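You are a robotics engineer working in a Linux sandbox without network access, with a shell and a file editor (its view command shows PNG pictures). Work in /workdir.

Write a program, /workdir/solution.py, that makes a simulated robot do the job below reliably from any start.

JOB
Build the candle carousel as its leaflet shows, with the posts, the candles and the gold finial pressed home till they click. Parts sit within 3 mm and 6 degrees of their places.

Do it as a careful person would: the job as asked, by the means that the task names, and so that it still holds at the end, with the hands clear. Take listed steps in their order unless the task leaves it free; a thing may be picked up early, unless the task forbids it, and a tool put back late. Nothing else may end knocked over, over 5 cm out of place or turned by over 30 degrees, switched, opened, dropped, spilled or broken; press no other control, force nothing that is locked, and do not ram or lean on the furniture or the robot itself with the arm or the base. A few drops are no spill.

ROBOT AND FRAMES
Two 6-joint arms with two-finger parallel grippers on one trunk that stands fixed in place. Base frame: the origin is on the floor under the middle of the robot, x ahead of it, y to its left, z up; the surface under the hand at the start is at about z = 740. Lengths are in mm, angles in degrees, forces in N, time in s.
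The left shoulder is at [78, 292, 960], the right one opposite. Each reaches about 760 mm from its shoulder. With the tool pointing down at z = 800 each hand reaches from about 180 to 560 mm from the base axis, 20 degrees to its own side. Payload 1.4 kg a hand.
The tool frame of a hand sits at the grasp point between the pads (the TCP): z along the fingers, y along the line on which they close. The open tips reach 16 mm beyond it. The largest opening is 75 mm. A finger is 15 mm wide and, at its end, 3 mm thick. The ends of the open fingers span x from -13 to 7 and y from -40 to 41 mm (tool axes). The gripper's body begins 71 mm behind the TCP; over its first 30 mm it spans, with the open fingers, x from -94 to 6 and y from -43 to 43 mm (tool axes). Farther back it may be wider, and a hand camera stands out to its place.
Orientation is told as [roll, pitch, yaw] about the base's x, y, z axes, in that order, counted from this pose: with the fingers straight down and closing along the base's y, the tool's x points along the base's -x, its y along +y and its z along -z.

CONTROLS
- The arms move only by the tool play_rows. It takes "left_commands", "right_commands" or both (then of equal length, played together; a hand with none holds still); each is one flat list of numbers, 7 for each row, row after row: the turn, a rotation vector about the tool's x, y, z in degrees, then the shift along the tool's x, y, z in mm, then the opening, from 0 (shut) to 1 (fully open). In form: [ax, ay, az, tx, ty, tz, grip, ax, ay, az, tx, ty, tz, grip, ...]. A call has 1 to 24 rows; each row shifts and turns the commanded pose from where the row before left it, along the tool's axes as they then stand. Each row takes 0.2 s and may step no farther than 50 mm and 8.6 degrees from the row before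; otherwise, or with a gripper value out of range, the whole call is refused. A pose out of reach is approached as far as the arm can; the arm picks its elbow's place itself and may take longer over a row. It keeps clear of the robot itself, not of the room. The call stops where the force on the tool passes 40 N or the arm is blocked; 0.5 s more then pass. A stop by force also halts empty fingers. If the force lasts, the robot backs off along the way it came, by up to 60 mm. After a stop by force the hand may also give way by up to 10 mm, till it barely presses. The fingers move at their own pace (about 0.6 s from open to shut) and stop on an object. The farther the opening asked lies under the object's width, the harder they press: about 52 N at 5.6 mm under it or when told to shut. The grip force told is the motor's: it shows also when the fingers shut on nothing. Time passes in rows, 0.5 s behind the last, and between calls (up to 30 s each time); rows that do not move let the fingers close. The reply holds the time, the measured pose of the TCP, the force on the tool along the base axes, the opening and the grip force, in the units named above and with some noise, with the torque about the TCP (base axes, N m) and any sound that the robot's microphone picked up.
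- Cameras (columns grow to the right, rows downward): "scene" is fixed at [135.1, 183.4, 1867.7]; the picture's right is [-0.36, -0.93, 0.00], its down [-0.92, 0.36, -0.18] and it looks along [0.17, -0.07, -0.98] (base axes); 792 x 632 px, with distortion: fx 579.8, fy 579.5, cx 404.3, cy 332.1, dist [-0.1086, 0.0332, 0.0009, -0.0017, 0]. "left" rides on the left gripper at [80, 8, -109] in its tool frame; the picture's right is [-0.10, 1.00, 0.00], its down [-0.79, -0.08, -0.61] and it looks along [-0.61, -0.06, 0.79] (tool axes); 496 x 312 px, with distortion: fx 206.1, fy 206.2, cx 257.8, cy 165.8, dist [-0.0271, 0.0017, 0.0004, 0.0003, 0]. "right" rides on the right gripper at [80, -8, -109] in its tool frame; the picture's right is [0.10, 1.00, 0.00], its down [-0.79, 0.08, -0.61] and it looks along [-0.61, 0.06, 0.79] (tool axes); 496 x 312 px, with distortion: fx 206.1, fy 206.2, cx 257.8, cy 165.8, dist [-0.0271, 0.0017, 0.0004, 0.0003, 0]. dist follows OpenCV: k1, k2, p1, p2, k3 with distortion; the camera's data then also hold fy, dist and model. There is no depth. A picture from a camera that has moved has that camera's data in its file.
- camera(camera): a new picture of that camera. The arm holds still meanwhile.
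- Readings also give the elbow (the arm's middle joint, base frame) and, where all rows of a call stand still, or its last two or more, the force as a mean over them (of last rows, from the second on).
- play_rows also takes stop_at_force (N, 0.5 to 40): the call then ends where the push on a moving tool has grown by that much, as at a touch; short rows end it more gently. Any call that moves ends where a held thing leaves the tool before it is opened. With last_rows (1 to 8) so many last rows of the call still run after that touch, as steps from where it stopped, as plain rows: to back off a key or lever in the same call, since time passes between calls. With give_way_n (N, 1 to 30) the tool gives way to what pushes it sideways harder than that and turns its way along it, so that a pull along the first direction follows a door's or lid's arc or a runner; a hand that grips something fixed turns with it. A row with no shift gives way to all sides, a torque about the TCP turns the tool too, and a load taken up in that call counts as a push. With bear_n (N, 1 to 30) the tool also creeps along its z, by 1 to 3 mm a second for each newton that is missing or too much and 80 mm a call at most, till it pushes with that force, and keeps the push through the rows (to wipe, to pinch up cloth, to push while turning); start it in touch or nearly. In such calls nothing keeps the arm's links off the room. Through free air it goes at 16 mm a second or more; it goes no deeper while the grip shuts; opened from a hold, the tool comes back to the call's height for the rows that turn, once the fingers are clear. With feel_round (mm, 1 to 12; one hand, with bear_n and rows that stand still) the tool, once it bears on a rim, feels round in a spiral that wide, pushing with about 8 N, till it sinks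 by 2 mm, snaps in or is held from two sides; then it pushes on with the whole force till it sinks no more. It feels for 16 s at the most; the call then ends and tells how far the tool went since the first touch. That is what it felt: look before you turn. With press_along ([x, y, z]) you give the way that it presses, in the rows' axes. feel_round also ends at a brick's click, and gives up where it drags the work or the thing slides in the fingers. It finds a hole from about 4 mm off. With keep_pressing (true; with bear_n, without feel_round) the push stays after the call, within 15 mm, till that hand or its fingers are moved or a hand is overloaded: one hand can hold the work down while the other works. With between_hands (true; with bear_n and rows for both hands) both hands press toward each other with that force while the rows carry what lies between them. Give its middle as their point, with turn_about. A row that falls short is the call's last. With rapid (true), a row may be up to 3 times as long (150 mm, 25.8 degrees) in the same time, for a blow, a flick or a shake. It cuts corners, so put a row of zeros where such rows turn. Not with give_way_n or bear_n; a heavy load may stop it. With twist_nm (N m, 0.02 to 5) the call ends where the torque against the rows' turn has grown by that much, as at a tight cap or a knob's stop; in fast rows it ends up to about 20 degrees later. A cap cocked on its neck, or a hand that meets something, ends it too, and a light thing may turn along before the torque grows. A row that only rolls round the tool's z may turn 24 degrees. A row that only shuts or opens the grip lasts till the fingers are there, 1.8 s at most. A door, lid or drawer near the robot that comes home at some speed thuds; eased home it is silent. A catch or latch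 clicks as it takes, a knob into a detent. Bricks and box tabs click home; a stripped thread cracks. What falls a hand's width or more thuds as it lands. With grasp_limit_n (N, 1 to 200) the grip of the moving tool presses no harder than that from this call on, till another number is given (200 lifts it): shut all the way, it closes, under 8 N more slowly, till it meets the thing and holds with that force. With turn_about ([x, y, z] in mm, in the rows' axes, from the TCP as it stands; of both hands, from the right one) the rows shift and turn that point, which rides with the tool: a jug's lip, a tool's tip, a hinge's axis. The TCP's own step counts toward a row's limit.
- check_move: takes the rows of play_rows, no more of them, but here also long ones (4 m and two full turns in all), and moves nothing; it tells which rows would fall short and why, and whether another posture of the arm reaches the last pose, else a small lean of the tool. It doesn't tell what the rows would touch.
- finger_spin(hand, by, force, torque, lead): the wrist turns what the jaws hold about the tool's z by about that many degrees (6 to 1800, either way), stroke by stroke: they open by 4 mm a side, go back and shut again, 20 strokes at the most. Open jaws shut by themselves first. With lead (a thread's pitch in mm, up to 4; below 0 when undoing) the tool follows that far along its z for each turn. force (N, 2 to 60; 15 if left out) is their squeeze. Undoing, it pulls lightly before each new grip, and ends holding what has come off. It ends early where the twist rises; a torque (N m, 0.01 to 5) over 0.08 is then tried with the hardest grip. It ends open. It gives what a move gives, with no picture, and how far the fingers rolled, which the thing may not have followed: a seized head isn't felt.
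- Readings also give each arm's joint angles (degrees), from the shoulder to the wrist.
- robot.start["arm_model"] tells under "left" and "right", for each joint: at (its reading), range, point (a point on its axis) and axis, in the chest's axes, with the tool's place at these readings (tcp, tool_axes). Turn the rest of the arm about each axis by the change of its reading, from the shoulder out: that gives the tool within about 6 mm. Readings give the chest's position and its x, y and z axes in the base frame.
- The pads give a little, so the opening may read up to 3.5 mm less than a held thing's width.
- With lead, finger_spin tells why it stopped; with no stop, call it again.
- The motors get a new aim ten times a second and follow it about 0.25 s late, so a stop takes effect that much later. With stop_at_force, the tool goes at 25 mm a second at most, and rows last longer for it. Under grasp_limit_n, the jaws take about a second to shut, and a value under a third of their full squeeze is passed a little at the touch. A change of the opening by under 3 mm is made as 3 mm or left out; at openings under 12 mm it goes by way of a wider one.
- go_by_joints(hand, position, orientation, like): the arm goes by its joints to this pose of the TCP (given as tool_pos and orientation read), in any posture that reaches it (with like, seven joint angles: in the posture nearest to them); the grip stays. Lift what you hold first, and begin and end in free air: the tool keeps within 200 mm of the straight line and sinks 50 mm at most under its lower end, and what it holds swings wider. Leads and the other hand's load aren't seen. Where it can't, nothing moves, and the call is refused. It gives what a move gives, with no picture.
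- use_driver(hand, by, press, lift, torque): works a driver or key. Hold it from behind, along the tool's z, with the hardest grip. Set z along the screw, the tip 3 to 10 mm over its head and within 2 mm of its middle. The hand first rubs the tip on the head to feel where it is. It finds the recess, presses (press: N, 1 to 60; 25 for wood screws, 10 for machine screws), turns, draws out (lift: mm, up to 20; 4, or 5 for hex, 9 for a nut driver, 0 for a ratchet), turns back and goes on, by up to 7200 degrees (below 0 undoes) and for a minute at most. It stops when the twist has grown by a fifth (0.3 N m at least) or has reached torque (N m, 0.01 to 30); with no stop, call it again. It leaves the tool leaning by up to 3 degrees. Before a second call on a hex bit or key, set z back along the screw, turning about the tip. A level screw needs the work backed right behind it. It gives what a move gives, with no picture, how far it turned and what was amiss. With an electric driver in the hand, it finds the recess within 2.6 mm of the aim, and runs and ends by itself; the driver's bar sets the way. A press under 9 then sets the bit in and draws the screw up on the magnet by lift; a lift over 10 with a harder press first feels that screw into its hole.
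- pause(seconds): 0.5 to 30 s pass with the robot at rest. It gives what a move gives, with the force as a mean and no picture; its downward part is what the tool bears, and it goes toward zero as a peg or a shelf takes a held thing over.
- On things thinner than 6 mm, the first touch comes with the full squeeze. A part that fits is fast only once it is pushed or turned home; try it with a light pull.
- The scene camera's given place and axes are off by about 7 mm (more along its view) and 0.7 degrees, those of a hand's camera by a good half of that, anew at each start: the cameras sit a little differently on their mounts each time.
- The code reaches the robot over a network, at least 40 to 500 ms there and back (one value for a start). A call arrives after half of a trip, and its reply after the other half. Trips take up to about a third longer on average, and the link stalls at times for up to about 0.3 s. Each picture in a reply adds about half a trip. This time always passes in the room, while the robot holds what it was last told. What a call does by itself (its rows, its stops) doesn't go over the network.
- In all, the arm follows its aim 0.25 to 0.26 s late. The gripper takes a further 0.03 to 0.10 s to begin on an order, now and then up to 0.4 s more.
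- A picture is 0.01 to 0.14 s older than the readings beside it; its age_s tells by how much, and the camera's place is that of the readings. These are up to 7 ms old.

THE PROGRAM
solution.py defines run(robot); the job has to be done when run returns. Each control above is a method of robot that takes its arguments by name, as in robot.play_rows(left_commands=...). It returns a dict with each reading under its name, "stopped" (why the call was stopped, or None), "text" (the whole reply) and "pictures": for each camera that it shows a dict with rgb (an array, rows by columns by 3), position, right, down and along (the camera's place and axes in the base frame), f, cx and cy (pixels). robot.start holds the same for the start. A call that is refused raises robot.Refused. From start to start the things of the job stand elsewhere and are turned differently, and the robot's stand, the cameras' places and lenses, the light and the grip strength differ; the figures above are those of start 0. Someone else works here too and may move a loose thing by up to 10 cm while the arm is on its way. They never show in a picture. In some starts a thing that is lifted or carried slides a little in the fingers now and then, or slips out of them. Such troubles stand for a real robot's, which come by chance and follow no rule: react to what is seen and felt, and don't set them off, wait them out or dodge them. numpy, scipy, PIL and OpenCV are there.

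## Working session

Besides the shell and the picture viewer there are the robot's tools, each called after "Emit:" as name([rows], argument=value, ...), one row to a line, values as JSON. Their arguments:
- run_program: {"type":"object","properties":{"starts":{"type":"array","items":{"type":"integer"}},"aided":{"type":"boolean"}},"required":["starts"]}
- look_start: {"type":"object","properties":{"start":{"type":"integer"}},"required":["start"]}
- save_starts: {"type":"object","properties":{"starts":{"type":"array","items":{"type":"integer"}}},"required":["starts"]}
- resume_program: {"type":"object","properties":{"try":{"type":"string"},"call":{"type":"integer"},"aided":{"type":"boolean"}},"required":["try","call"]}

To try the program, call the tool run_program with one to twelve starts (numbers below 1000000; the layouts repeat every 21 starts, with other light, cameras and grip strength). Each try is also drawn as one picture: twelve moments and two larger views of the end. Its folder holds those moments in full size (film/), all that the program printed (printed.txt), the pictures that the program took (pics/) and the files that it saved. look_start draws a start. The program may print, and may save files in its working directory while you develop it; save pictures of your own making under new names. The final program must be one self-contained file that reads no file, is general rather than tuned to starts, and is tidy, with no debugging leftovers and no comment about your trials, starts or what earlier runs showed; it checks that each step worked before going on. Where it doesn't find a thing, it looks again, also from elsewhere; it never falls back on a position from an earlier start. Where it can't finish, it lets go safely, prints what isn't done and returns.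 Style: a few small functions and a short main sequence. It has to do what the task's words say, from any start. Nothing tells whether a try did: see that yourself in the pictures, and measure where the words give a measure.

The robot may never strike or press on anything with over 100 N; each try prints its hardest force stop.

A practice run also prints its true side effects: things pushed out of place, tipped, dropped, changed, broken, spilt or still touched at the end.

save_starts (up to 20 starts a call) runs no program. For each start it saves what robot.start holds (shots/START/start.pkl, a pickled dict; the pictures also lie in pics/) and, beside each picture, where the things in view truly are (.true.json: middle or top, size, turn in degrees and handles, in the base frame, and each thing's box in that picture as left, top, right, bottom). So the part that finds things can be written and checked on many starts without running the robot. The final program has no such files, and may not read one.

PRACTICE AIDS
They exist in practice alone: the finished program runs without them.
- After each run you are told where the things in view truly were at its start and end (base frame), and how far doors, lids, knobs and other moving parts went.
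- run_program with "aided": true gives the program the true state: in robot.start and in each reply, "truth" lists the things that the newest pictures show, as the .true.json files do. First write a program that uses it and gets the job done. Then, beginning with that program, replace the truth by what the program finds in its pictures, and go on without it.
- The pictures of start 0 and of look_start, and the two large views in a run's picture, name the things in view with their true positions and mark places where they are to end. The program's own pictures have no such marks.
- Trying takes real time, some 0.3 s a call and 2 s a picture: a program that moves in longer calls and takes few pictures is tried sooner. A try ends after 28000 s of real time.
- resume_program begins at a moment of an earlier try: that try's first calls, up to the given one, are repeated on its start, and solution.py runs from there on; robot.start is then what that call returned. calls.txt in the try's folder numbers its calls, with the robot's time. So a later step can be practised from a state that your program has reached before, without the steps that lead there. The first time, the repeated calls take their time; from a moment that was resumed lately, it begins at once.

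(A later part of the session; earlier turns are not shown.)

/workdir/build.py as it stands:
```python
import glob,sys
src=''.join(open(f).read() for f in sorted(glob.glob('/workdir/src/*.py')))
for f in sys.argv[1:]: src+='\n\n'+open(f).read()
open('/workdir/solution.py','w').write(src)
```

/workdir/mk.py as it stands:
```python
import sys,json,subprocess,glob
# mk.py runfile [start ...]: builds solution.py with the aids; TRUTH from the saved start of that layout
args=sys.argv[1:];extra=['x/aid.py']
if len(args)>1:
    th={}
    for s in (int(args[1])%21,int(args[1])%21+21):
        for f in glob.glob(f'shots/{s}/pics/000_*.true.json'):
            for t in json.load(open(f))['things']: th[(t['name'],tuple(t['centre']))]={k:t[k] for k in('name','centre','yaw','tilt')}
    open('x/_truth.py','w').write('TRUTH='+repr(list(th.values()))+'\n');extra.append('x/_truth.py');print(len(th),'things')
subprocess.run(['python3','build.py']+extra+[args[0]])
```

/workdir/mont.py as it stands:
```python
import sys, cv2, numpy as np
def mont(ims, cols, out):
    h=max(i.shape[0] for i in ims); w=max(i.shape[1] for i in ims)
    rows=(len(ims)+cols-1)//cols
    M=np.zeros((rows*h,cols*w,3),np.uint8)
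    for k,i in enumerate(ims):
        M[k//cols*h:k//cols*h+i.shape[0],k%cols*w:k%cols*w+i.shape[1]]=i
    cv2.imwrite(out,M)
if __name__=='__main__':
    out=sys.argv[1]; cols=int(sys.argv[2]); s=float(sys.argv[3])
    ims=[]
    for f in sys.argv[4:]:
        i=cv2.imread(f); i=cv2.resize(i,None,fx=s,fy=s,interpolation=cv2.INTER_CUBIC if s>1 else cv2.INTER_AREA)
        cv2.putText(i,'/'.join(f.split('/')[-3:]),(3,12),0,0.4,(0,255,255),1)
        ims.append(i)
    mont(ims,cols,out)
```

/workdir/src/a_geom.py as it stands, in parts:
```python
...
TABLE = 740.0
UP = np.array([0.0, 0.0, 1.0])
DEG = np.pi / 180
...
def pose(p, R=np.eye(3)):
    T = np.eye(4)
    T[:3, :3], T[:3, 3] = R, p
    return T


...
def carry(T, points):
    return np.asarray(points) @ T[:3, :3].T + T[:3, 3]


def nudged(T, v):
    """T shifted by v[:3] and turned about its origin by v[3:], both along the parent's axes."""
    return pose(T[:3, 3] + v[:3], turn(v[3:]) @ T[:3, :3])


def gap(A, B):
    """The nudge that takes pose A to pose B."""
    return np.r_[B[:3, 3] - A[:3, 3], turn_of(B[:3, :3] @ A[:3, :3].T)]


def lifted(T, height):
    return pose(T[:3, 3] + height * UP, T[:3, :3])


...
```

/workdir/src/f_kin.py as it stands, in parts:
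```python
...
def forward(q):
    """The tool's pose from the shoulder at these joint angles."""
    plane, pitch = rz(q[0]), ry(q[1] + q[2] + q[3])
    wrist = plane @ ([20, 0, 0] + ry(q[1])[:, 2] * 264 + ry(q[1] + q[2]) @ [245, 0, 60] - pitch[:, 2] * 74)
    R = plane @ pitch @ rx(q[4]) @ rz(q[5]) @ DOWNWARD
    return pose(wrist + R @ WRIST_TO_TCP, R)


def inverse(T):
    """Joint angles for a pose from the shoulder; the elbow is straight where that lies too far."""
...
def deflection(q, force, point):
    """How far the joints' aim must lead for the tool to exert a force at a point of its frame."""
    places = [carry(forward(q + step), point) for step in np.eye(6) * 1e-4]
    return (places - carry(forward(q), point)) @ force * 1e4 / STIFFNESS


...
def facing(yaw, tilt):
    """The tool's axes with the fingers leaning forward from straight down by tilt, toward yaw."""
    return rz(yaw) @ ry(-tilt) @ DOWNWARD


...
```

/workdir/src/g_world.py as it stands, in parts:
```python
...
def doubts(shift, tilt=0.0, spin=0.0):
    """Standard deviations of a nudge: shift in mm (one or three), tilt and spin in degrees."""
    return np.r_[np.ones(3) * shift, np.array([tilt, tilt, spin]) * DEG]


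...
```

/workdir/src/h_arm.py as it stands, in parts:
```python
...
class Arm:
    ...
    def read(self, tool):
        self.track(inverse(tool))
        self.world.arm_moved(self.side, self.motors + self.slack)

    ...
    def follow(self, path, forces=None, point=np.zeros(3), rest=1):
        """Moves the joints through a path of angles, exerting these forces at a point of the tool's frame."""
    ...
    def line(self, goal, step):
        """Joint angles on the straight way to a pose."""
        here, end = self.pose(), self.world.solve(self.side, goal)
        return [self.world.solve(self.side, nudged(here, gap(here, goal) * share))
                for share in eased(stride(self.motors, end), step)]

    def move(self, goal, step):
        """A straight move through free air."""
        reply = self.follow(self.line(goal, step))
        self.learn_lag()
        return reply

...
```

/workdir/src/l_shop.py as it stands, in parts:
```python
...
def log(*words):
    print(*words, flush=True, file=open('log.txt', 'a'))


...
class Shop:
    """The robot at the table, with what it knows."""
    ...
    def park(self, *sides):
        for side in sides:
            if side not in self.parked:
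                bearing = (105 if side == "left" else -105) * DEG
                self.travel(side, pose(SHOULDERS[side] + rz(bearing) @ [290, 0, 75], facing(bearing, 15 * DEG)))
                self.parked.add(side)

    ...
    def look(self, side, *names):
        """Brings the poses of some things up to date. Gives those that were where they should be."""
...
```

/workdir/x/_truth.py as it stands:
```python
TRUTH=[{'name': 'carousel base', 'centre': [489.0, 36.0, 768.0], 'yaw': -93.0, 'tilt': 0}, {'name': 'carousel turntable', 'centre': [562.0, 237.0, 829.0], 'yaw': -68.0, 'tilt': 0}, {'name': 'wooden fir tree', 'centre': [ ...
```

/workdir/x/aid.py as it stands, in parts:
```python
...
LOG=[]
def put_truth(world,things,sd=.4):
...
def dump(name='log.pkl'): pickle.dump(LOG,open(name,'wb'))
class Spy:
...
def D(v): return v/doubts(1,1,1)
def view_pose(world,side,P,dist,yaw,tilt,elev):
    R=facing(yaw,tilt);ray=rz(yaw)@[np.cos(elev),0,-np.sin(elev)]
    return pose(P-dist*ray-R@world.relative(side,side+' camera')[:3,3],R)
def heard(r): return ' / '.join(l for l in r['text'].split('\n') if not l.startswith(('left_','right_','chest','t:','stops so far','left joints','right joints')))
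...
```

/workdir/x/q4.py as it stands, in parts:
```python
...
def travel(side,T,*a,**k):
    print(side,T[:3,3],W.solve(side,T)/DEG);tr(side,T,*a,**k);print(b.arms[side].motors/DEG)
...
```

```bash
cd /workdir && grep -n "down\|bear\|stop6\|still" runs/010_start2/printed.txt | cut -c1-200 | head -24; grep -n "press\|seated" runs/015_start42/log.txt | sed 's/  */ /g' | head -24 | cut -c1-150; python3 - <<'E'
exec(open('/workdir/x/dev.py').read())
for T,pt in((pose([420,45,-185],facing(0,30*DEG)),[0,0,0]),(pose([420,-100,-20],facing(0,84*DEG)),[0,0,0]),(pose([420,-100,-20],facing(0,20*DEG)),[0,0,0])):
    q=inverse(T);d=deflection(q,-10*UP,np.array(pt,float));print(q/DEG,d/DEG,gap(T,forward(q+d))/doubts(1,1,1))
E
```

```text
4:down t 18.9 pos [469.28 346.13 760.51] aim-read [ -8.72   2.77 -11.68   0.46   1.58   0.08] F [-0.7, -0.5, 2.0] None
5:down t 20.1 pos [470.35 346.21 754.85] aim-read [ -9.82   3.07 -13.08   0.45   1.78   0.18] F [1.4, 0.1, 1.4] None
6:down t 21.3 pos [470.7  346.24 750.23] aim-read [-10.22   3.57 -15.48   0.44   1.88   0.18] F [-2.4, -0.1, 7.6] None
7:down t 22.5 pos [470.39 346.22 749.24] aim-read [ -9.82   2.67 -21.48   0.44   1.88   0.08] F [-5.1, -0.6, 10.3] None
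8:down t 23.8 pos [470.45 346.21 748.24] aim-read [ -9.92   3.07 -27.48   0.44   1.88   0.08] F [-8.7, -1.2, 14.5] None
9:down t 25.0 pos [470.55 346.22 747.34] aim-read [-10.02   2.97 -33.58   0.44   1.88   0.08] F [-12.2, -2.7, 20.6] None
10:down t 26.2 pos [470.54 346.22 746.27] aim-read [-10.02   2.97 -39.48   0.45   1.78   0.08] F [-16.1, -1.9, 27.0] None
11:down t 27.4 pos [470.68 346.23 745.5 ] aim-read [-10.22   3.37 -45.68   0.45   1.68   0.18] F [-17.8, -1.9, 31.9] None
12:down t 28.5 pos [469.53 344.29 749.93] aim-read [ -9.32   6.27 -57.28   1.15   1.32   0.4 ] F [-1.4, -0.4, 3.7] stopped in row 2 (left hand): the force on the tool passed its limit at 40 N (the rea
13:down t 29.7 pos [470.15 344.34 749.07] aim-read [ -9.82   6.57 -63.18   1.14   1.42   0.4 ] F [-4.6, -0.1, 11.3] None
14:down t 30.9 pos [469.94 344.16 748.28] aim-read [ -9.62   6.77 -69.38   1.06   1.41   0.35] F [-7.6, -0.5, 16.0] None
15:down t 32.1 pos [470.15 344.19 747.11] aim-read [ -9.82   6.47 -75.18   1.06   1.31   0.35] F [-12.5, -1.3, 24.1] None
29:stop6 t 52.2 pos [485.71 340.42 751.07] aim-read [-18.14  -1.87 -30.25  -0.13   2.8    0.34] F [0.2, 0.2, 0.8] stopped in row 15 (left hand): the force on the tool changed by as much as was asked; 
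38:still t 53.4 pos [485.71 340.42 751.07] aim-read [-18.14  -1.87 -30.25  -0.13   2.8    0.34] F [-0.2, 0.4, 0.7] None
42:bear t 59.9 pos [488.2  346.59 750.12] aim-read [-7.14  2.36 16.47  0.17  0.92  0.66] F [-1.5, 0.9, 6.0] None
53:still t 61.2 pos [488.2  346.59 750.12] aim-read [-7.14  2.36 16.47  0.17  0.92  0.66] F [-1.3, -0.2, 5.1] None
54:bear t 63.4 pos [487.96 346.57 746.66] aim-read [-6.94  2.46 19.97  0.18  0.82  0.76] F [-15.4, -1.4, 25.4] None
65:still t 64.6 pos [487.96 346.57 746.66] aim-read [-6.94  2.46 19.97  0.18  0.82  0.76] F [-14.8, -2.3, 25.5] None
95:down t 80.4 pos [424.5   10.3  784.87] aim-read [ -5.08   3.24 -14.93   1.05   0.82   0.14] F [-1.4, 3.3, 0.7] None
44: seated turntable [ 0.07 0.2 1.2 -0.12 -0.15 0.52] clicked False True
70: seated toadstool 1 [ 0.32 -0.37 -0.6 0.09 1.24 0.02] clicked False True
89: seated toadstool 2 [-0. -0. 0. 0. -0. -0.] clicked False False
190: seated tree [ 0.43 -0.1 0.99 0.76 0.62 0.05] clicked False True
209: press 5 [ 0.33 -0.75 0.01] [-0.6, -0.31, 5.06] 468.7 
210: press 11 [-0.46 0.47 -1.84] [-0.15, -0.11, 10.63] 470.1 
211: press 17 [-2.9 1.03 -3.13] [0.1, -0.5, 12.1] 471.5 
212: press 23 [-4.28 2.1 -5.54] [-0.17, -0.33, 18.47] 473.0 heard: snap
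214: seated post 2 [ 0.88 -0.79 0.09 -0.37 -0.36 0. ] clicked True True
235: press 5 [ 0.15 0.81 -0.55] [-0.18, -0.33, 4.03] 520.8 
236: press 11 [-0.55 -0.47 -2.76] [0.91, 1.28, 10.58] 522.2 
237: press 17 [-2.7 -2.21 -4.63] [2.19, 2.84, 15.27] 523.6 
238: press 23 [ 1.62 2.1 -0.75] [0.65, 1.18, 20.25] 525.7 heard: snap / stopped in row 5 (right hand): the arm was blocked; the commanded pose is now 
240: seated post 1 [ 0.77 1.59 -1.46 0.05 -0.07 0. ] clicked True True
260: press 5 [-0.32 -0.45 -0.43] [1.23, -0.39, 5.26] 575.8 
261: press 11 [-1.09 -0.23 -1.09] [-1.85, 0.88, 8.96] 577.2 
262: press 17 [-2.47 0.27 -3.28] [4.21, -1.66, 14.46] 578.6 heard: snap
264: seated candle 3 [ 0.09 -0.28 1.75 0.05 0.6 0.02] clicked True True
283: press 5 [ 0.37 -0.11 2.55] [-0.21, 0.51, 2.01] 614.4 
284: press 11 [-0.45 0.13 -1.35] [2.44, -0.33, 2.61] 615.8 
285: press 17 [-2.37 0.46 -3.34] [2.05, 0.14, 8.72] 617.2 
286: press 23 [-3.91 0.8 -4.73] [0.2, 0.8, 14.0] 618.6 
287: press 29 [-4.96 0.9 -7.42] [-0.06, 0.78, 19.0] 620.1 heard: snap
289: seated candle 4 [ 0.1 0.1 1.56 0.11 0.87 -0.03] clicked True True
[  6.84  32.46  26.04 -88.32  -3.42  -5.93] [ 0.    2.88  1.87  3.89  0.27 -0.  ] [-39.61  -3.97 -31.28  -0.79   8.61   0.11]
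[ -21.1     9.93   60.45 -153.95   20.97    2.31] [ 0.    2.92  2.59 10.67 -0.37 -0.  ] [-33.55  11.86 -74.74   5.74  15.14  -0.36]
[-13.89  27.07 -10.13 -36.4    4.71  13.08] [ 0.    2.95  2.09  1.9  -0.2  -0.  ] [-19.22   4.15 -31.59   1.48   6.78  -0.06]
```

```bash
cd /workdir && cat > x/r8.py <<'E'
def run(robot):
    robot=Spy(robot);S=Shop(robot);W=S.world;put_truth(W,TRUTH);rng=np.random.default_rng(0)
    a=S.arms['left']
    try:
        S.park('right');P=W.pose('base')[:3,3]
        for yaw in (-10,-50):
            S.travel('left',view_pose(W,'left',P,300,yaw*DEG,25*DEG,40*DEG));S.look('left','base','tree','turntable')
        a.opening=0
        T=pose([480,345,790],facing(0,30*DEG));S.travel('left',T)
        for k in range(8): a.move(nudged(T,np.r_[rng.normal(size=3)*8,rng.normal(size=3)*.03]),8)
        a.move(T,6);q0=a.motors.copy()
        for k in range(120):
            j=(0,2,3,4)[k%4];v=k//4%3;d=rng.uniform(.11,.6)*DEG*(-1 if a.motors[j]>q0[j] else 1);e=np.eye(6)[j]
            q=a.motors+a.slack;m=a.motors.copy();p=a.pose()
            if v==0: a.follow([q+d*e])
            elif v==1: a.follow([q+np.sign(d)*.11*DEG*e+(d-np.sign(d)*.11*DEG)*s*e for s in (0,.5,.8,1)])
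            else: a.follow([q+(d-np.sign(d)*s*DEG)*e for s in (1.3,1.3,.8,.45,.2,.05,0)])
            LOG.append(('creep',j,v,d,a.motors+a.slack-q,a.motors-m,gap(p,a.pose()),forward(q+d*e)[:3,3]-forward(q)[:3,3]))
            if k%6==5:
                q=a.motors+a.slack;p=a.pose();e=np.eye(6)[1];d=.8*DEG
                a.follow([q+d*s*e for s in (.3,.6,.85,1)]);LOG.append(('drop',1,0,d,a.motors+a.slack-q,0,gap(p,a.pose()),forward(q+d*e)[:3,3]-forward(q)[:3,3]))
                a.move(lifted(T,4),6);a.move(T,3);q0=a.motors.copy()
        for lean,side in ((10,0),(25,0),(40,0),(25,.25),(60,0),(60,.3)):
            T=pose([470,345,775],facing(0,lean*DEG));S.travel('left',T)
            tip=np.array([3,0,15.]);a.follow(a.line(lifted(T,TABLE-carry(T,tip)[2]-4),3));q=a.motors+a.slack;p=a.pose()
            for f in range(5,50,4):
                F=f*np.array([side,0,-1]);aim=q+deflection(q,F,tip);r=a.follow([q],[F],tip,2)
                print(lean,side,f,'lead',D(gap(forward(q),forward(aim))),'dq',(aim-q)/DEG,'moved',D(gap(p,a.pose()))[[0,2,4]],'F',r.get('left_mean force',r['left_contact_force']),(r['stopped'] or '')[:60])
                if r['stopped'] or 'reach' in r['text']: print(heard(r));break
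            a.follow([a.motors+a.slack]);a.move(T,8)
    except Exception:
        import traceback;traceback.print_exc(file=sys.stdout)
    finally: pickle.dump([l for l in LOG if isinstance(l,tuple)],open('log.pkl','wb'))
E
python3 mk.py x/r8.py 2
```

```text
15 things
```

Emit:
run_program(starts=[2,23])

```text
start 2: the program ran to its end; ended at 456 s after 283 calls; force stops 0; side effects: none; picture: runs/019_start2/film.png
truly, at the start (base frame, mm): carousel base middle [489.0, 36.0, 768.0], turned -93.0 degrees; carousel turntable middle [562.0, 237.0, 829.0], turned -68.0 degrees; wooden fir tree middle [382.0, 192.0, 771.0], turned -48.0 degrees; wooden toadstool middle [385.0, 447.0, 763.0], turned -74.0 degrees; wooden toadstool middle [597.0, 373.0, 763.0], turned 144.0 degrees; green bridge middle [306.0, 27.0, 747.0], turned 107.0 degrees; carousel fan wheel middle [372.0, -201.0, 752.0], turned -33.0 degrees; turned post middle [596.0, -223.0, 818.0], turned -82.0 degrees; turned post middle [605.0, -282.0, 818.0], turned -82.0 degrees; red carousel candle middle [528.0, -172.0, 778.0], turned -82.0 degrees; red carousel candle middle [537.0, -232.0, 778.0], turned -82.0 degrees; red carousel candle middle [546.0, -291.0, 778.0], turned -82.0 degrees; red carousel candle middle [588.0, -164.0, 778.0], turned -82.0 degrees; gold finial middle [311.0, 339.0, 751.0], turned 166.0 degrees
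truly, at the end (base frame, mm): carousel base middle [489.0, 36.0, 768.0], turned -93.0 degrees; carousel turntable middle [562.0, 237.0, 829.0], turned -68.0 degrees; wooden fir tree middle [382.0, 192.0, 771.0], turned -48.0 degrees; wooden toadstool middle [385.0, 447.0, 763.0], turned -74.0 degrees; wooden toadstool middle [597.0, 373.0, 763.0], turned 144.0 degrees; green bridge middle [306.0, 27.0, 747.0], turned 107.0 degrees; carousel fan wheel middle [372.0, -201.0, 752.0], turned -33.0 degrees; turned post middle [596.0, -223.0, 818.0], turned -82.0 degrees; turned post middle [605.0, -282.0, 818.0], turned -82.0 degrees; red carousel candle middle [528.0, -172.0, 778.0], turned -82.0 degrees; red carousel candle middle [537.0, -232.0, 778.0], turned -82.0 degrees; red carousel candle middle [546.0, -291.0, 778.0], turned -82.0 degrees; red carousel candle middle [588.0, -164.0, 778.0], turned -82.0 degrees; gold finial middle [306.0, 331.0, 751.0], turned -115.0 degrees
-2.97, 0.91, 36.61] 
60 0 5 lead [-24.31  -3.25 -28.65  -1.04   7.16   0.24] dq [ 0.    1.43  0.88  4.93  0.3  -0.04] moved [-0.76 -0.89  0.86] F [1.83, 1.4, 6.55] 
60 0 9 lead [-45.88  -6.21 -49.47  -1.85  12.89   0.42] dq [ 0.    2.57  1.58  8.88  0.54 -0.07] moved [-3.19 -4.03  1.22] F [4.27, 0.97, 17.09] 
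60 0 13 lead [-69.11  -9.46 -68.23  -2.64  18.62   0.58] dq [ 0.    3.71  2.28 12.83  0.78 -0.09] moved [-5.25 -7.87  2.53] F [5.65, 1.16, 14.17] 
60 0 17 lead [-93.83 -12.96 -84.78  -3.42  24.36   0.73] dq [ 0.    4.85  2.98 16.77  1.02 -0.12] moved [ -7.   -10.42   3.02] F [8.72, 1.88, 19.16] 
60 0 21 lead [-119.8   -16.67  -98.98   -4.17   30.1     0.85] dq [ 0.    5.99  3.68 20.72  1.26 -0.15] moved [-10.52 -13.98   4.12] F [11.76, 2.68, 18.27] 
60 0 25 lead [-146.8   -20.56 -110.71   -4.91   35.84    0.96] dq [ 0.    7.14  4.38 24.67  1.5  -0.18] moved [-7.69 -5.92  3.15] F [10.99, 2.34, 19.32] stopped in row 3 (left hand): the arm was blocked (hand on s
stopped in row 3 (left hand): the arm was blocked (hand on something outside); the commanded pose is now the measured one
60 0.3 5 lead [-17.32  -2.61 -22.74  -0.81   5.52   0.14] dq [-0.05  1.23  0.45  3.9   0.24 -0.03] moved [-0.85  0.47  0.25] F [1.61, 0.54, 8.96] 
60 0.3 9 lead [-32.49  -4.9  -39.76  -1.43   9.93   0.25] dq [-0.09  2.21  0.81  7.02  0.43 -0.05] moved [-1.2  -2.    0.85] F [1.26, 1.88, 13.72] 
60 0.3 13 lead [-48.74  -7.34 -55.66  -2.05  14.35   0.35] dq [-0.13  3.19  1.17 10.14  0.62 -0.08] moved [-2.69 -5.06  1.65] F [3.86, 1.95, 16.14] 
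60 0.3 17 lead [-65.97  -9.94 -70.35  -2.65  18.77   0.44] dq [-0.17  4.17  1.53 13.26  0.81 -0.1 ] moved [-4.3  -7.78  2.44] F [6.58, 1.41, 16.97] 
60 0.3 21 lead [-84.11 -12.65 -83.76  -3.23  23.2    0.52] dq [-0.21  5.16  1.89 16.38  0.99 -0.12] moved [ -6.09 -10.84   3.54] F [8.16, 1.52, 13.73] 
60 0.3 25 lead [-103.05  -15.48  -95.82   -3.8    27.62    0.58] dq [-0.25  6.14  2.25 19.5   1.18 -0.15] moved [ -7.   -15.36   4.64] F [8.6, 1.08, 20.38] 
60 0.3 29 lead [-122.69  -18.4  -106.49   -4.36   32.05    0.64] dq [-0.29  7.12  2.61 22.63  1.37 -0.17] moved [ -8.73 -17.21   5.35] F [11.21, 2.86, 19.66] 
60 0.3 33 lead [-142.93  -21.39 -115.71   -4.9    36.48    0.69] dq [-0.33  8.1   2.97 25.75  1.56 -0.19] moved [-3.4  -7.87  3.89] F [11.37, 0.99, 21.35] stopped in row 3 (left hand): the arm was blocked (hand on s
stopped in row 3 (left hand): the arm was blocked (hand on something outside); the commanded pose is now the measured one

start 23: the program ran to its end; ended at 504 s after 283 calls; force stops 1, the hardest at 40 N; side effects: none; picture: runs/019_start23/film.png
truly, at the start (base frame, mm): carousel base middle [489.0, 36.0, 768.0], turned -93.0 degrees; carousel turntable middle [562.0, 237.0, 829.0], turned -68.0 degrees; wooden fir tree middle [382.0, 192.0, 771.0], turned -48.0 degrees; wooden toadstool middle [385.0, 447.0, 763.0], turned -74.0 degrees; wooden toadstool middle [597.0, 373.0, 763.0], turned 144.0 degrees; green bridge middle [306.0, 27.0, 747.0], turned 107.0 degrees; carousel fan wheel middle [372.0, -201.0, 752.0], turned -33.0 degrees; turned post middle [596.0, -223.0, 818.0], turned -82.0 degrees; turned post middle [605.0, -282.0, 818.0], turned -82.0 degrees; red carousel candle middle [528.0, -172.0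, 778.0], turned -82.0 degrees; red carousel candle middle [537.0, -232.0, 778.0], turned -82.0 degrees; red carousel candle middle [546.0, -291.0, 778.0], turned -82.0 degrees; red carousel candle middle [588.0, -164.0, 778.0], turned -82.0 degrees; gold finial middle [311.0, 339.0, 751.0], turned 166.0 degrees; drilled storage block middle [567.0, -227.0, 751.0], turned -82.0 degrees
truly, at the end (base frame, mm): carousel base middle [489.0, 36.0, 768.0], turned -93.0 degrees; carousel turntable middle [562.0, 237.0, 829.0], turned -68.0 degrees; wooden fir tree middle [382.0, 192.0, 771.0], turned -48.0 degrees; wooden toadstool middle [385.0, 447.0, 763.0], turned -74.0 degrees; wooden toadstool middle [597.0, 373.0, 763.0], turned 144.0 degrees; green bridge middle [306.0, 27.0, 747.0], turned 107.0 degrees; carousel fan wheel middle [372.0, -201.0, 752.0], turned -33.0 degrees; turned post middle [596.0, -223.0, 818.0], turned -82.0 degrees; turned post middle [605.0, -282.0, 818.0], turned -82.0 degrees; red carousel candle middle [528.0, -172.0, 778.0], turned -82.0 degrees; red carousel candle middle [537.0, -232.0, 778.0], turned -82.0 degrees; red carousel candle middle [546.0, -291.0, 778.0], turned -82.0 degrees; red carousel candle middle [588.0, -164.0, 778.0], turned -82.0 degrees
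.55, 1.01, 33.05] 
25 0.25 49 lead [-113.45  -15.88  -89.7    -2.57   22.47   -0.38] dq [-0.4  12.1   5.15  5.36  0.19 -0.04] moved [ -7.79 -13.     1.96] F [-4.48, 1.06, 36.0] 
60 0 5 lead [-24.37  -3.3  -28.29  -1.03   7.12   0.22] dq [ 0.    1.42  0.88  4.9   0.28 -0.04] moved [-0.96 -1.48  0.27] F [2.74, 0.08, 5.42] 
60 0 9 lead [-45.94  -6.29 -48.82  -1.84  12.81   0.39] dq [ 0.    2.55  1.58  8.82  0.51 -0.07] moved [-6.73 -7.61  2.36] F [4.76, -0.02, 5.23] 
60 0 13 lead [-69.15  -9.56 -67.3   -2.63  18.51   0.53] dq [ 0.    3.68  2.28 12.74  0.74 -0.1 ] moved [-11.73 -13.73   4.06] F [4.65, 0.7, 9.31] 
60 0 17 lead [-93.8  -13.07 -83.58  -3.4   24.22   0.67] dq [ 0.    4.82  2.98 16.66  0.96 -0.14] moved [-13.8  -16.     4.56] F [8.26, 1.12, 11.37] 
60 0 21 lead [-119.68  -16.79  -97.52   -4.16   29.92    0.78] dq [ 0.    5.95  3.69 20.58  1.19 -0.17] moved [-2.97 -3.42  1.42] F [7.09, 1.12, 12.52] stopped in row 3 (left hand): the arm was blocked (hand on s
stopped in row 3 (left hand): the arm was blocked (hand on something outside); the commanded pose is now the measured one
60 0.3 5 lead [-17.35  -2.6  -22.74  -0.79   5.52   0.13] dq [-0.05  1.23  0.45  3.9   0.23 -0.04] moved [-0.59  0.32  0.54] F [1.31, 0.24, 5.28] 
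60 0.3 9 lead [-32.54  -4.87 -39.77  -1.41   9.93   0.23] dq [-0.09  2.21  0.81  7.02  0.41 -0.06] moved [-1.34 -2.01  0.77] F [1.5, 1.87, 16.63] 
60 0.3 13 lead [-48.8   -7.31 -55.67  -2.02  14.35   0.32] dq [-0.13  3.2   1.17 10.13  0.59 -0.09] moved [-1.73 -4.04  1.24] F [2.69, 1.31, 21.27] 
60 0.3 17 lead [-66.06  -9.88 -70.35  -2.61  18.77   0.4 ] dq [-0.17  4.18  1.53 13.25  0.78 -0.12] moved [-5.09 -8.97  2.98] F [5.76, 2.6, 11.77] 
60 0.3 21 lead [-84.21 -12.58 -83.76  -3.19  23.19   0.47] dq [-0.21  5.16  1.89 16.37  0.96 -0.15] moved [ -6.6  -11.45   3.46] F [8.25, 1.88, 21.67] 
60 0.3 25 lead [-103.17  -15.39  -95.82   -3.75   27.62    0.53] dq [-0.25  6.14  2.25 19.49  1.14 -0.18] moved [ -7.27 -12.78   3.77] F [10.67, 2.2, 19.61] 
60 0.3 29 lead [-122.82  -18.29 -106.49   -4.3    32.04    0.58] dq [-0.29  7.13  2.61 22.6   1.32 -0.2 ] moved [ -8.54 -16.12   4.86] F [11.04, 2.55, 21.82] 
60 0.3 33 lead [-143.08  -21.26 -115.7    -4.84   36.47    0.62] dq [-0.33  8.11  2.97 25.72  1.51 -0.23] moved [-2.91 -5.96  3.1 ] F [12.48, 2.49, 23.28] stopped in row 3 (left hand): the arm was blocked (hand on s
stopped in row 3 (left hand): the arm was blocked (hand on something outside); the commanded pose is now the measured one
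```

```bash
cd /workdir && for s in 2 23; do grep -v "^60" runs/019_start$s/printed.txt | sed 's/  */ /g; s/\[ /[/g' | awk 'NR%2==0 || /stopped/' | cut -c1-190; done; python3 - <<'E'
exec(open('/workdir/x/dev.py').read())
L=sum([pickle.load(open(f'runs/019_start{s}/log.pkl','rb')) for s in (2,23)],[])
for j in (0,2,3,4):
  for v in range(3):
    X=[l for l in L if l[0]=='creep' and l[1]==j and l[2]==v]
    e=np.array([(l[4][j]-l[3])*np.sign(l[3])/DEG for l in X]);p=np.array([l[6][:3]-l[7] for l in X])
    print('J',j+1,'v',v,'err %.2f sd %.2f'%(e.mean(),e.std()),'xyz rms',np.sqrt((p**2).mean(0)),'others',np.sqrt(np.mean([(l[5]/DEG)**2 for l in X],0)))
X=[l for l in L if l[0]=='drop'];print(np.array([np.r_[l[6][:3],l[6][0]-l[6][2]*l[7][0]/l[7][2]] for l in X]).T.round(1))
E
```

```text
10 0 9 lead [-22.55 -2.45 -22.07 -0.5 4.71 -0. ] dq [0. 2.55 1.41 0.78 0.03 -0.01] moved [-0.37 -1. 0.06] F [-1.61, -0.34, 7.77] 
10 0 17 lead [-43.63 -4.75 -39.94 -0.94 8.9 -0.01] dq [0. 4.81 2.66 1.48 0.07 -0.02] moved [-1.63 -2.89 0.36] F [-1.47, -1.1, 14.09] 
10 0 25 lead [-65.58 -7.15 -56.1 -1.39 13.08 -0.01] dq [0. 7.07 3.91 2.17 0.1 -0.03] moved [-1.91 -4.15 0.46] F [2.3, -0.24, 18.8] 
10 0 33 lead [-88.24 -9.62 -70.52 -1.83 17.27 -0.02] dq [0. 9.33 5.16 2.87 0.13 -0.03] moved [-5.17 -7.17 1.25] F [1.92, -0.63, 25.19] 
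10 0 41 lead [-111.51 -12.17 -83.17 -2.27 21.45 -0.03] dq [0. 11.59 6.41 3.57 0.16 -0.04] moved [-8. -12.44 1.85] F [5.65, 0.04, 31.03] 
10 0 49 lead [-135.25 -14.77 -94.03 -2.72 25.64 -0.05] dq [0. 13.86 7.67 4.26 0.19 -0.05] moved [0.09 0.86 -0.1 ] F [4.78, -0.36, 37.53] stopped in row 3 (left hand): the arm was blocked (ha
stopped in row 3 (left hand): the arm was blocked (hand on something outside); the commanded pose is now the measured one
25 0 5 lead [-19.55 -1.88 -15.45 -0.36 4.25 0.05] dq [0. 1.42 0.9 1.94 0.15 -0.02] moved [-0.41 0.08 0.17] F [0.64, 0.79, 5.46] 
25 0 13 lead [-52.21 -5.06 -37.06 -0.94 11.04 0.12] dq [0. 3.68 2.35 5.04 0.39 -0.04] moved [-1.34 -1.4 0.38] F [2.12, 0.03, 10.31] 
25 0 21 lead [-86.17 -8.4 -54.72 -1.5 17.83 0.15] dq [0. 5.95 3.79 8.15 0.64 -0.06] moved [-3.61 -3.6 0.68] F [0.91, 0.79, 15.07] 
25 0 29 lead [-121. -11.83 -68.37 -2.06 24.63 0.16] dq [0. 8.22 5.24 11.25 0.88 -0.09] moved [-6.55 -7.12 1.48] F [2.46, 1.61, 21.57] 
25 0 37 lead [-156.23 -15.32 -77.97 -2.62 31.43 0.14] dq [0. 10.48 6.68 14.35 1.12 -0.11] moved [-9.68 -12.49 2.38] F [3.93, 1.8, 25.96] 
25 0 45 lead [-191.41 -18.8 -83.55 -3.17 38.22 0.09] dq [0. 12.75 8.13 17.45 1.37 -0.14] moved [0.22 0.74 -0.17] F [6.35, 1.79, 32.49] stopped in row 3 (left hand): the arm was blocked (hand
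stopped in row 3 (left hand): the arm was blocked (hand on something outside); the commanded pose is now the measured one
40 0 5 lead [-24.59 -2.71 -20.97 -0.6 5.77 0.17] dq [0. 1.43 0.96 3.41 0.29 -0.03] moved [-0.66 -0.35 0.29] F [-2.56, -0.46, 6.4] 
40 0 13 lead [-66.83 -7.48 -49.38 -1.53 15. 0.39] dq [0. 3.71 2.5 8.85 0.76 -0.08] moved [-2.87 -2.9 0.76] F [0.06, -0.51, 11.59] 
40 0 21 lead [-111.77 -12.64 -71.06 -2.41 24.24 0.54] dq [0. 6. 4.04 14.3 1.22 -0.12] moved [-5.24 -5.08 1.17] F [1.8, -0.26, 13.8] 
40 0 25 lead [-134.92 -15.32 -79.28 -2.84 28.86 0.59] dq [0. 7.14 4.81 17.03 1.46 -0.15] moved [4.95 3.88 -1.39] F [1.39, 0.73, 18.0] stopped in row 3 (left hand): the arm was blocked (hand 
stopped in row 3 (left hand): the arm was blocked (hand on something outside); the commanded pose is now the measured one
25 0.25 9 lead [-18.88 -2.59 -20.16 -0.42 4.14 -0.05] dq [-0.07 2.24 0.95 0.97 0.1 -0.02] moved [-0.1 -0.56 0.15] F [-3.21, -0.33, 8.69] 
25 0.25 17 lead [-36.55 -4.96 -36.81 -0.79 7.82 -0.1 ] dq [-0.14 4.22 1.8 1.84 0.2 -0.05] moved [-0.61 -1.23 0.26] F [-2.28, -0.71, 12.56] 
25 0.25 25 lead [-54.97 -7.39 -52.21 -1.15 11.5 -0.15] dq [-0.2 6.21 2.64 2.71 0.29 -0.07] moved [-1.22 -3.01 0.55] F [-3.49, -0.43, 18.01] 
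25 0.25 33 lead [-74.07 -9.86 -66.34 -1.51 15.19 -0.21] dq [-0.27 8.2 3.49 3.57 0.38 -0.09] moved [-1.74 -4.83 0.75] F [-2.39, -0.15, 25.35] 
25 0.25 41 lead [-93.77 -12.35 -79.16 -1.86 18.87 -0.27] dq [-0.33 10.19 4.33 4.44 0.48 -0.11] moved [-6.36 -10.72 1.64] F [-3.82, 0.3, 28.96] 
25 0.25 49 lead [-113.97 -14.87 -90.65 -2.21 22.55 -0.35] dq [-0.4 12.18 5.18 5.3 0.57 -0.13] moved [-7.39 -13.01 1.94] F [-2.97, 0.91, 36.61] 
stopped in row 3 (left hand): the arm was blocked (hand on something outside); the commanded pose is now the measured one
stopped in row 3 (left hand): the arm was blocked (hand on something outside); the commanded pose is now the measured one
10 0 9 lead [-22.05 -2.43 -21.64 -0.5 4.59 -0. ] dq [0. 2.52 1.39 0.71 0.02 -0.01] moved [-0.7 -0.91 0.06] F [-1.39, -0.03, 7.39] 
10 0 17 lead [-42.66 -4.7 -39.19 -0.94 8.68 -0. ] dq [0. 4.76 2.63 1.34 0.03 -0.01] moved [-0.9 -2.1 0.06] F [1.84, -0.13, 12.51] 
10 0 25 lead [-64.11 -7.06 -55.12 -1.39 12.76 -0.01] dq [0. 7.01 3.87 1.97 0.04 -0.01] moved [-1.99 -3.89 0.36] F [1.25, 0.15, 18.38] 
10 0 33 lead [-86.27 -9.51 -69.37 -1.83 16.85 -0.01] dq [0. 9.25 5.1 2.59 0.06 -0.02] moved [-5.74 -6.88 0.95] F [2.45, 0.23, 24.15] 
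10 0 41 lead [-109.03 -12.02 -81.93 -2.28 20.93 -0.02] dq [0. 11.49 6.34 3.22 0.07 -0.02] moved [-8.22 -12.21 1.65] F [4.91, 1.58, 30.1] 
10 0 49 lead [-132.25 -14.58 -92.76 -2.72 25.01 -0.03] dq [0. 13.73 7.58 3.85 0.09 -0.03] moved [0.06 0.39 -0.3 ] F [5.57, 1.36, 36.96] stopped in row 3 (left hand): the arm was blocked (han
stopped in row 3 (left hand): the arm was blocked (hand on something outside); the commanded pose is now the measured one
25 0 5 lead [-19.84 -2.03 -15.73 -0.4 4.32 0.05] dq [0. 1.42 0.91 2. 0.16 -0.02] moved [-0.52 -0.17 0.17] F [-0.83, 0.2, 6.13] 
25 0 13 lead [-53. -5.46 -37.69 -1.02 11.23 0.11] dq [0. 3.7 2.37 5.2 0.4 -0.05] moved [-1.7 -1.9 0.37] F [2.16, 0.26, 10.44] 
25 0 21 lead [-87.52 -9.06 -55.58 -1.64 18.14 0.15] dq [0. 5.98 3.82 8.41 0.65 -0.08] moved [-4.7 -4.53 0.86] F [2.43, -0.15, 16.4] 
25 0 29 lead [-122.92 -12.77 -69.32 -2.25 25.05 0.15] dq [0. 8.25 5.28 11.61 0.9 -0.12] moved [-7.08 -7.22 1.47] F [1.06, 0.06, 22.4] 
25 0 37 lead [-158.73 -16.53 -78.87 -2.85 31.96 0.12] dq [0. 10.53 6.73 14.81 1.15 -0.15] moved [-10.14 -12.88 2.36] F [3.84, 0.65, 26.88] 
25 0 45 lead [-194.46 -20.29 -84.28 -3.45 38.87 0.06] dq [0. 12.8 8.19 18.02 1.4 -0.18] moved [-0.1 0.82 -0.19] F [5.98, 1.19, 32.7] stopped in row 3 (left hand): the arm was blocked (hand o
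stopped in row 3 (left hand): the arm was blocked (hand on something outside); the commanded pose is now the measured one
40 0 5 lead [-24.59 -2.69 -20.92 -0.59 5.77 0.16] dq [0. 1.42 0.96 3.42 0.28 -0.03] moved [-0.72 -0.33 0.2 ] F [-1.39, 0.05, 6.58] 
40 0 13 lead [-66.83 -7.42 -49.24 -1.51 15.01 0.36] dq [0. 3.7 2.49 8.88 0.73 -0.09] moved [-2.87 -2.62 0.68] F [1.61, 0.29, 12.25] 
40 0 21 lead [-111.77 -12.54 -70.83 -2.4 24.25 0.5 ] dq [0. 5.97 4.03 14.35 1.18 -0.15] moved [-6.73 -5.76 1.18] F [0.79, 1.27, 16.11] 
40 0 25 lead [-134.92 -15.2 -79.01 -2.82 28.87 0.55] dq [0. 7.11 4.8 17.09 1.41 -0.17] moved [1.72 2.19 -0.97] F [2.58, 0.76, 18.26] stopped in row 3 (left hand): the arm was blocked (hand o
stopped in row 3 (left hand): the arm was blocked (hand on something outside); the commanded pose is now the measured one
25 0.25 9 lead [-18.81 -2.79 -19.97 -0.48 4.13 -0.06] dq [-0.07 2.22 0.95 0.98 0.04 -0.01] moved [-0.33 -0.9 0.06] F [-0.63, 0.44, 7.9] 
25 0.25 17 lead [-36.4 -5.33 -36.45 -0.91 7.79 -0.12] dq [-0.14 4.2 1.79 1.86 0.07 -0.01] moved [-0.8 -1.76 0.16] F [-1.91, 0.13, 11.27] 
25 0.25 25 lead [-54.75 -7.92 -51.69 -1.33 11.46 -0.18] dq [-0.21 6.18 2.63 2.74 0.1 -0.02] moved [-1.4 -3.42 0.25] F [-4.63, -0.08, 18.56] 
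25 0.25 33 lead [-73.76 -10.55 -65.67 -1.75 15.13 -0.25] dq [-0.27 8.15 3.47 3.61 0.13 -0.03] moved [-3.23 -6.1 0.86] F [-1.87, 1.08, 25.85] 
25 0.25 41 lead [-93.35 -13.21 -78.35 -2.16 18.8 -0.31] dq [-0.34 10.13 4.31 4.49 0.16 -0.03] moved [-5. -10.24 1.55] F [-4.34, 0.38, 28.26] 
25 0.25 49 lead [-113.45 -15.88 -89.7 -2.57 22.47 -0.38] dq [-0.4 12.1 5.15 5.36 0.19 -0.04] moved [-7.79 -13. 1.96] F [-4.48, 1.06, 36.0] 
stopped in row 3 (left hand): the arm was blocked (hand on something outside); the commanded pose is now the measured one
stopped in row 3 (left hand): the arm was blocked (hand on something outside); the commanded pose is now the measured one
J 1 v 0 err 0.18 sd 0.23 xyz rms [0.81 1.87 0.45] others [0.59 0.08 0.09 0.25 0.08 0.07]
J 1 v 1 err 0.01 sd 0.10 xyz rms [0.42 0.61 0.24] others [0.48 0.05 0.07 0.12 0.08 0.08]
J 1 v 2 err -0.01 sd 0.08 xyz rms [0.42 0.58 0.23] others [0.49 0.05 0.06 0.11 0.1  0.09]
J 3 v 0 err 0.07 sd 0.24 xyz rms [1.14 0.75 0.85] others [0.12 0.05 0.59 0.21 0.08 0.05]
J 3 v 1 err -0.02 sd 0.18 xyz rms [0.78 0.6  0.66] others [0.17 0.04 0.41 0.18 0.08 0.06]
J 3 v 2 err 0.09 sd 0.19 xyz rms [0.99 0.82 0.68] others [0.19 0.04 0.48 0.22 0.1  0.08]
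J 4 v 0 err -0.08 sd 0.24 xyz rms [0.89 0.52 0.42] others [0.1  0.04 0.06 0.41 0.06 0.04]
J 4 v 1 err -0.02 sd 0.19 xyz rms [0.99 0.56 0.87] others [0.13 0.08 0.1  0.44 0.09 0.05]
J 4 v 2 err -0.26 sd 0.26 xyz rms [1.32 0.59 0.51] others [0.12 0.04 0.07 0.35 0.11 0.08]
J 5 v 0 err 0.04 sd 0.15 xyz rms [0.53 0.84 0.16] others [0.15 0.03 0.07 0.16 0.47 0.05]
J 5 v 1 err 0.01 sd 0.14 xyz rms [0.48 0.82 0.24] others [0.15 0.04 0.05 0.12 0.48 0.06]
J 5 v 2 err -0.02 sd 0.19 xyz rms [0.76 0.89 0.35] others [0.19 0.05 0.06 0.17 0.53 0.06]
[[-1.6 -1.3 -2.  -2.  -1.  -3.  -2.2 -1.1 -2.  -3.2 -1.9 -2.1 -2.3 -2.2 -2.8 -1.9 -1.8 -2.4 -1.5 -2.1 -2.1 -3.  -2.8 -2.  -1.7 -2.9 -2.1 -2.4 -1.5 -2.3 -2.3 -2.9 -1.9
  -1.4 -1.3 -1.9 -2.  -2.2 -2.1 -2.3]
 [-0.4  0.2 -0.3  0.2  0.5 -0.3 -0.3  0.1  0.8  0.7  0.6  0.6  0.7  1.   0.5 -0.3  1.5  1.5  1.2  2.4 -0.3 -0.5 -0.4 -0.3 -0.2 -0.4 -0.3 -0.3 -0.2 -0.4 -0.3 -0.3 -0.
  -0.2 -0.2 -0.3 -0.2 -0.3 -0.3 -0.3]
 [-4.9 -4.2 -5.2 -5.1 -4.5 -6.6 -4.6 -4.9 -5.  -5.3 -4.8 -5.3 -4.1 -5.2 -5.6 -4.5 -4.9 -5.3 -3.4 -5.3 -4.1 -6.4 -5.3 -5.2 -3.6 -5.4 -4.7 -5.5 -5.  -5.4 -5.1 -4.7 -3.3
  -3.5 -4.2 -5.2 -4.  -4.9 -4.  -4.6]
 [ 0.4  0.4 -0.   0.1  0.7 -0.3 -0.4  0.8 -0.1 -1.  -0.  -0.  -0.7 -0.2 -0.6 -0.1  0.  -0.3 -0.2 -0.  -0.5 -0.4 -0.8  0.  -0.4 -0.8 -0.2 -0.2  0.5 -0.2 -0.2 -1.  -0.6
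  -0.   0.4  0.1 -0.5 -0.4 -0.5 -0.5]]
```

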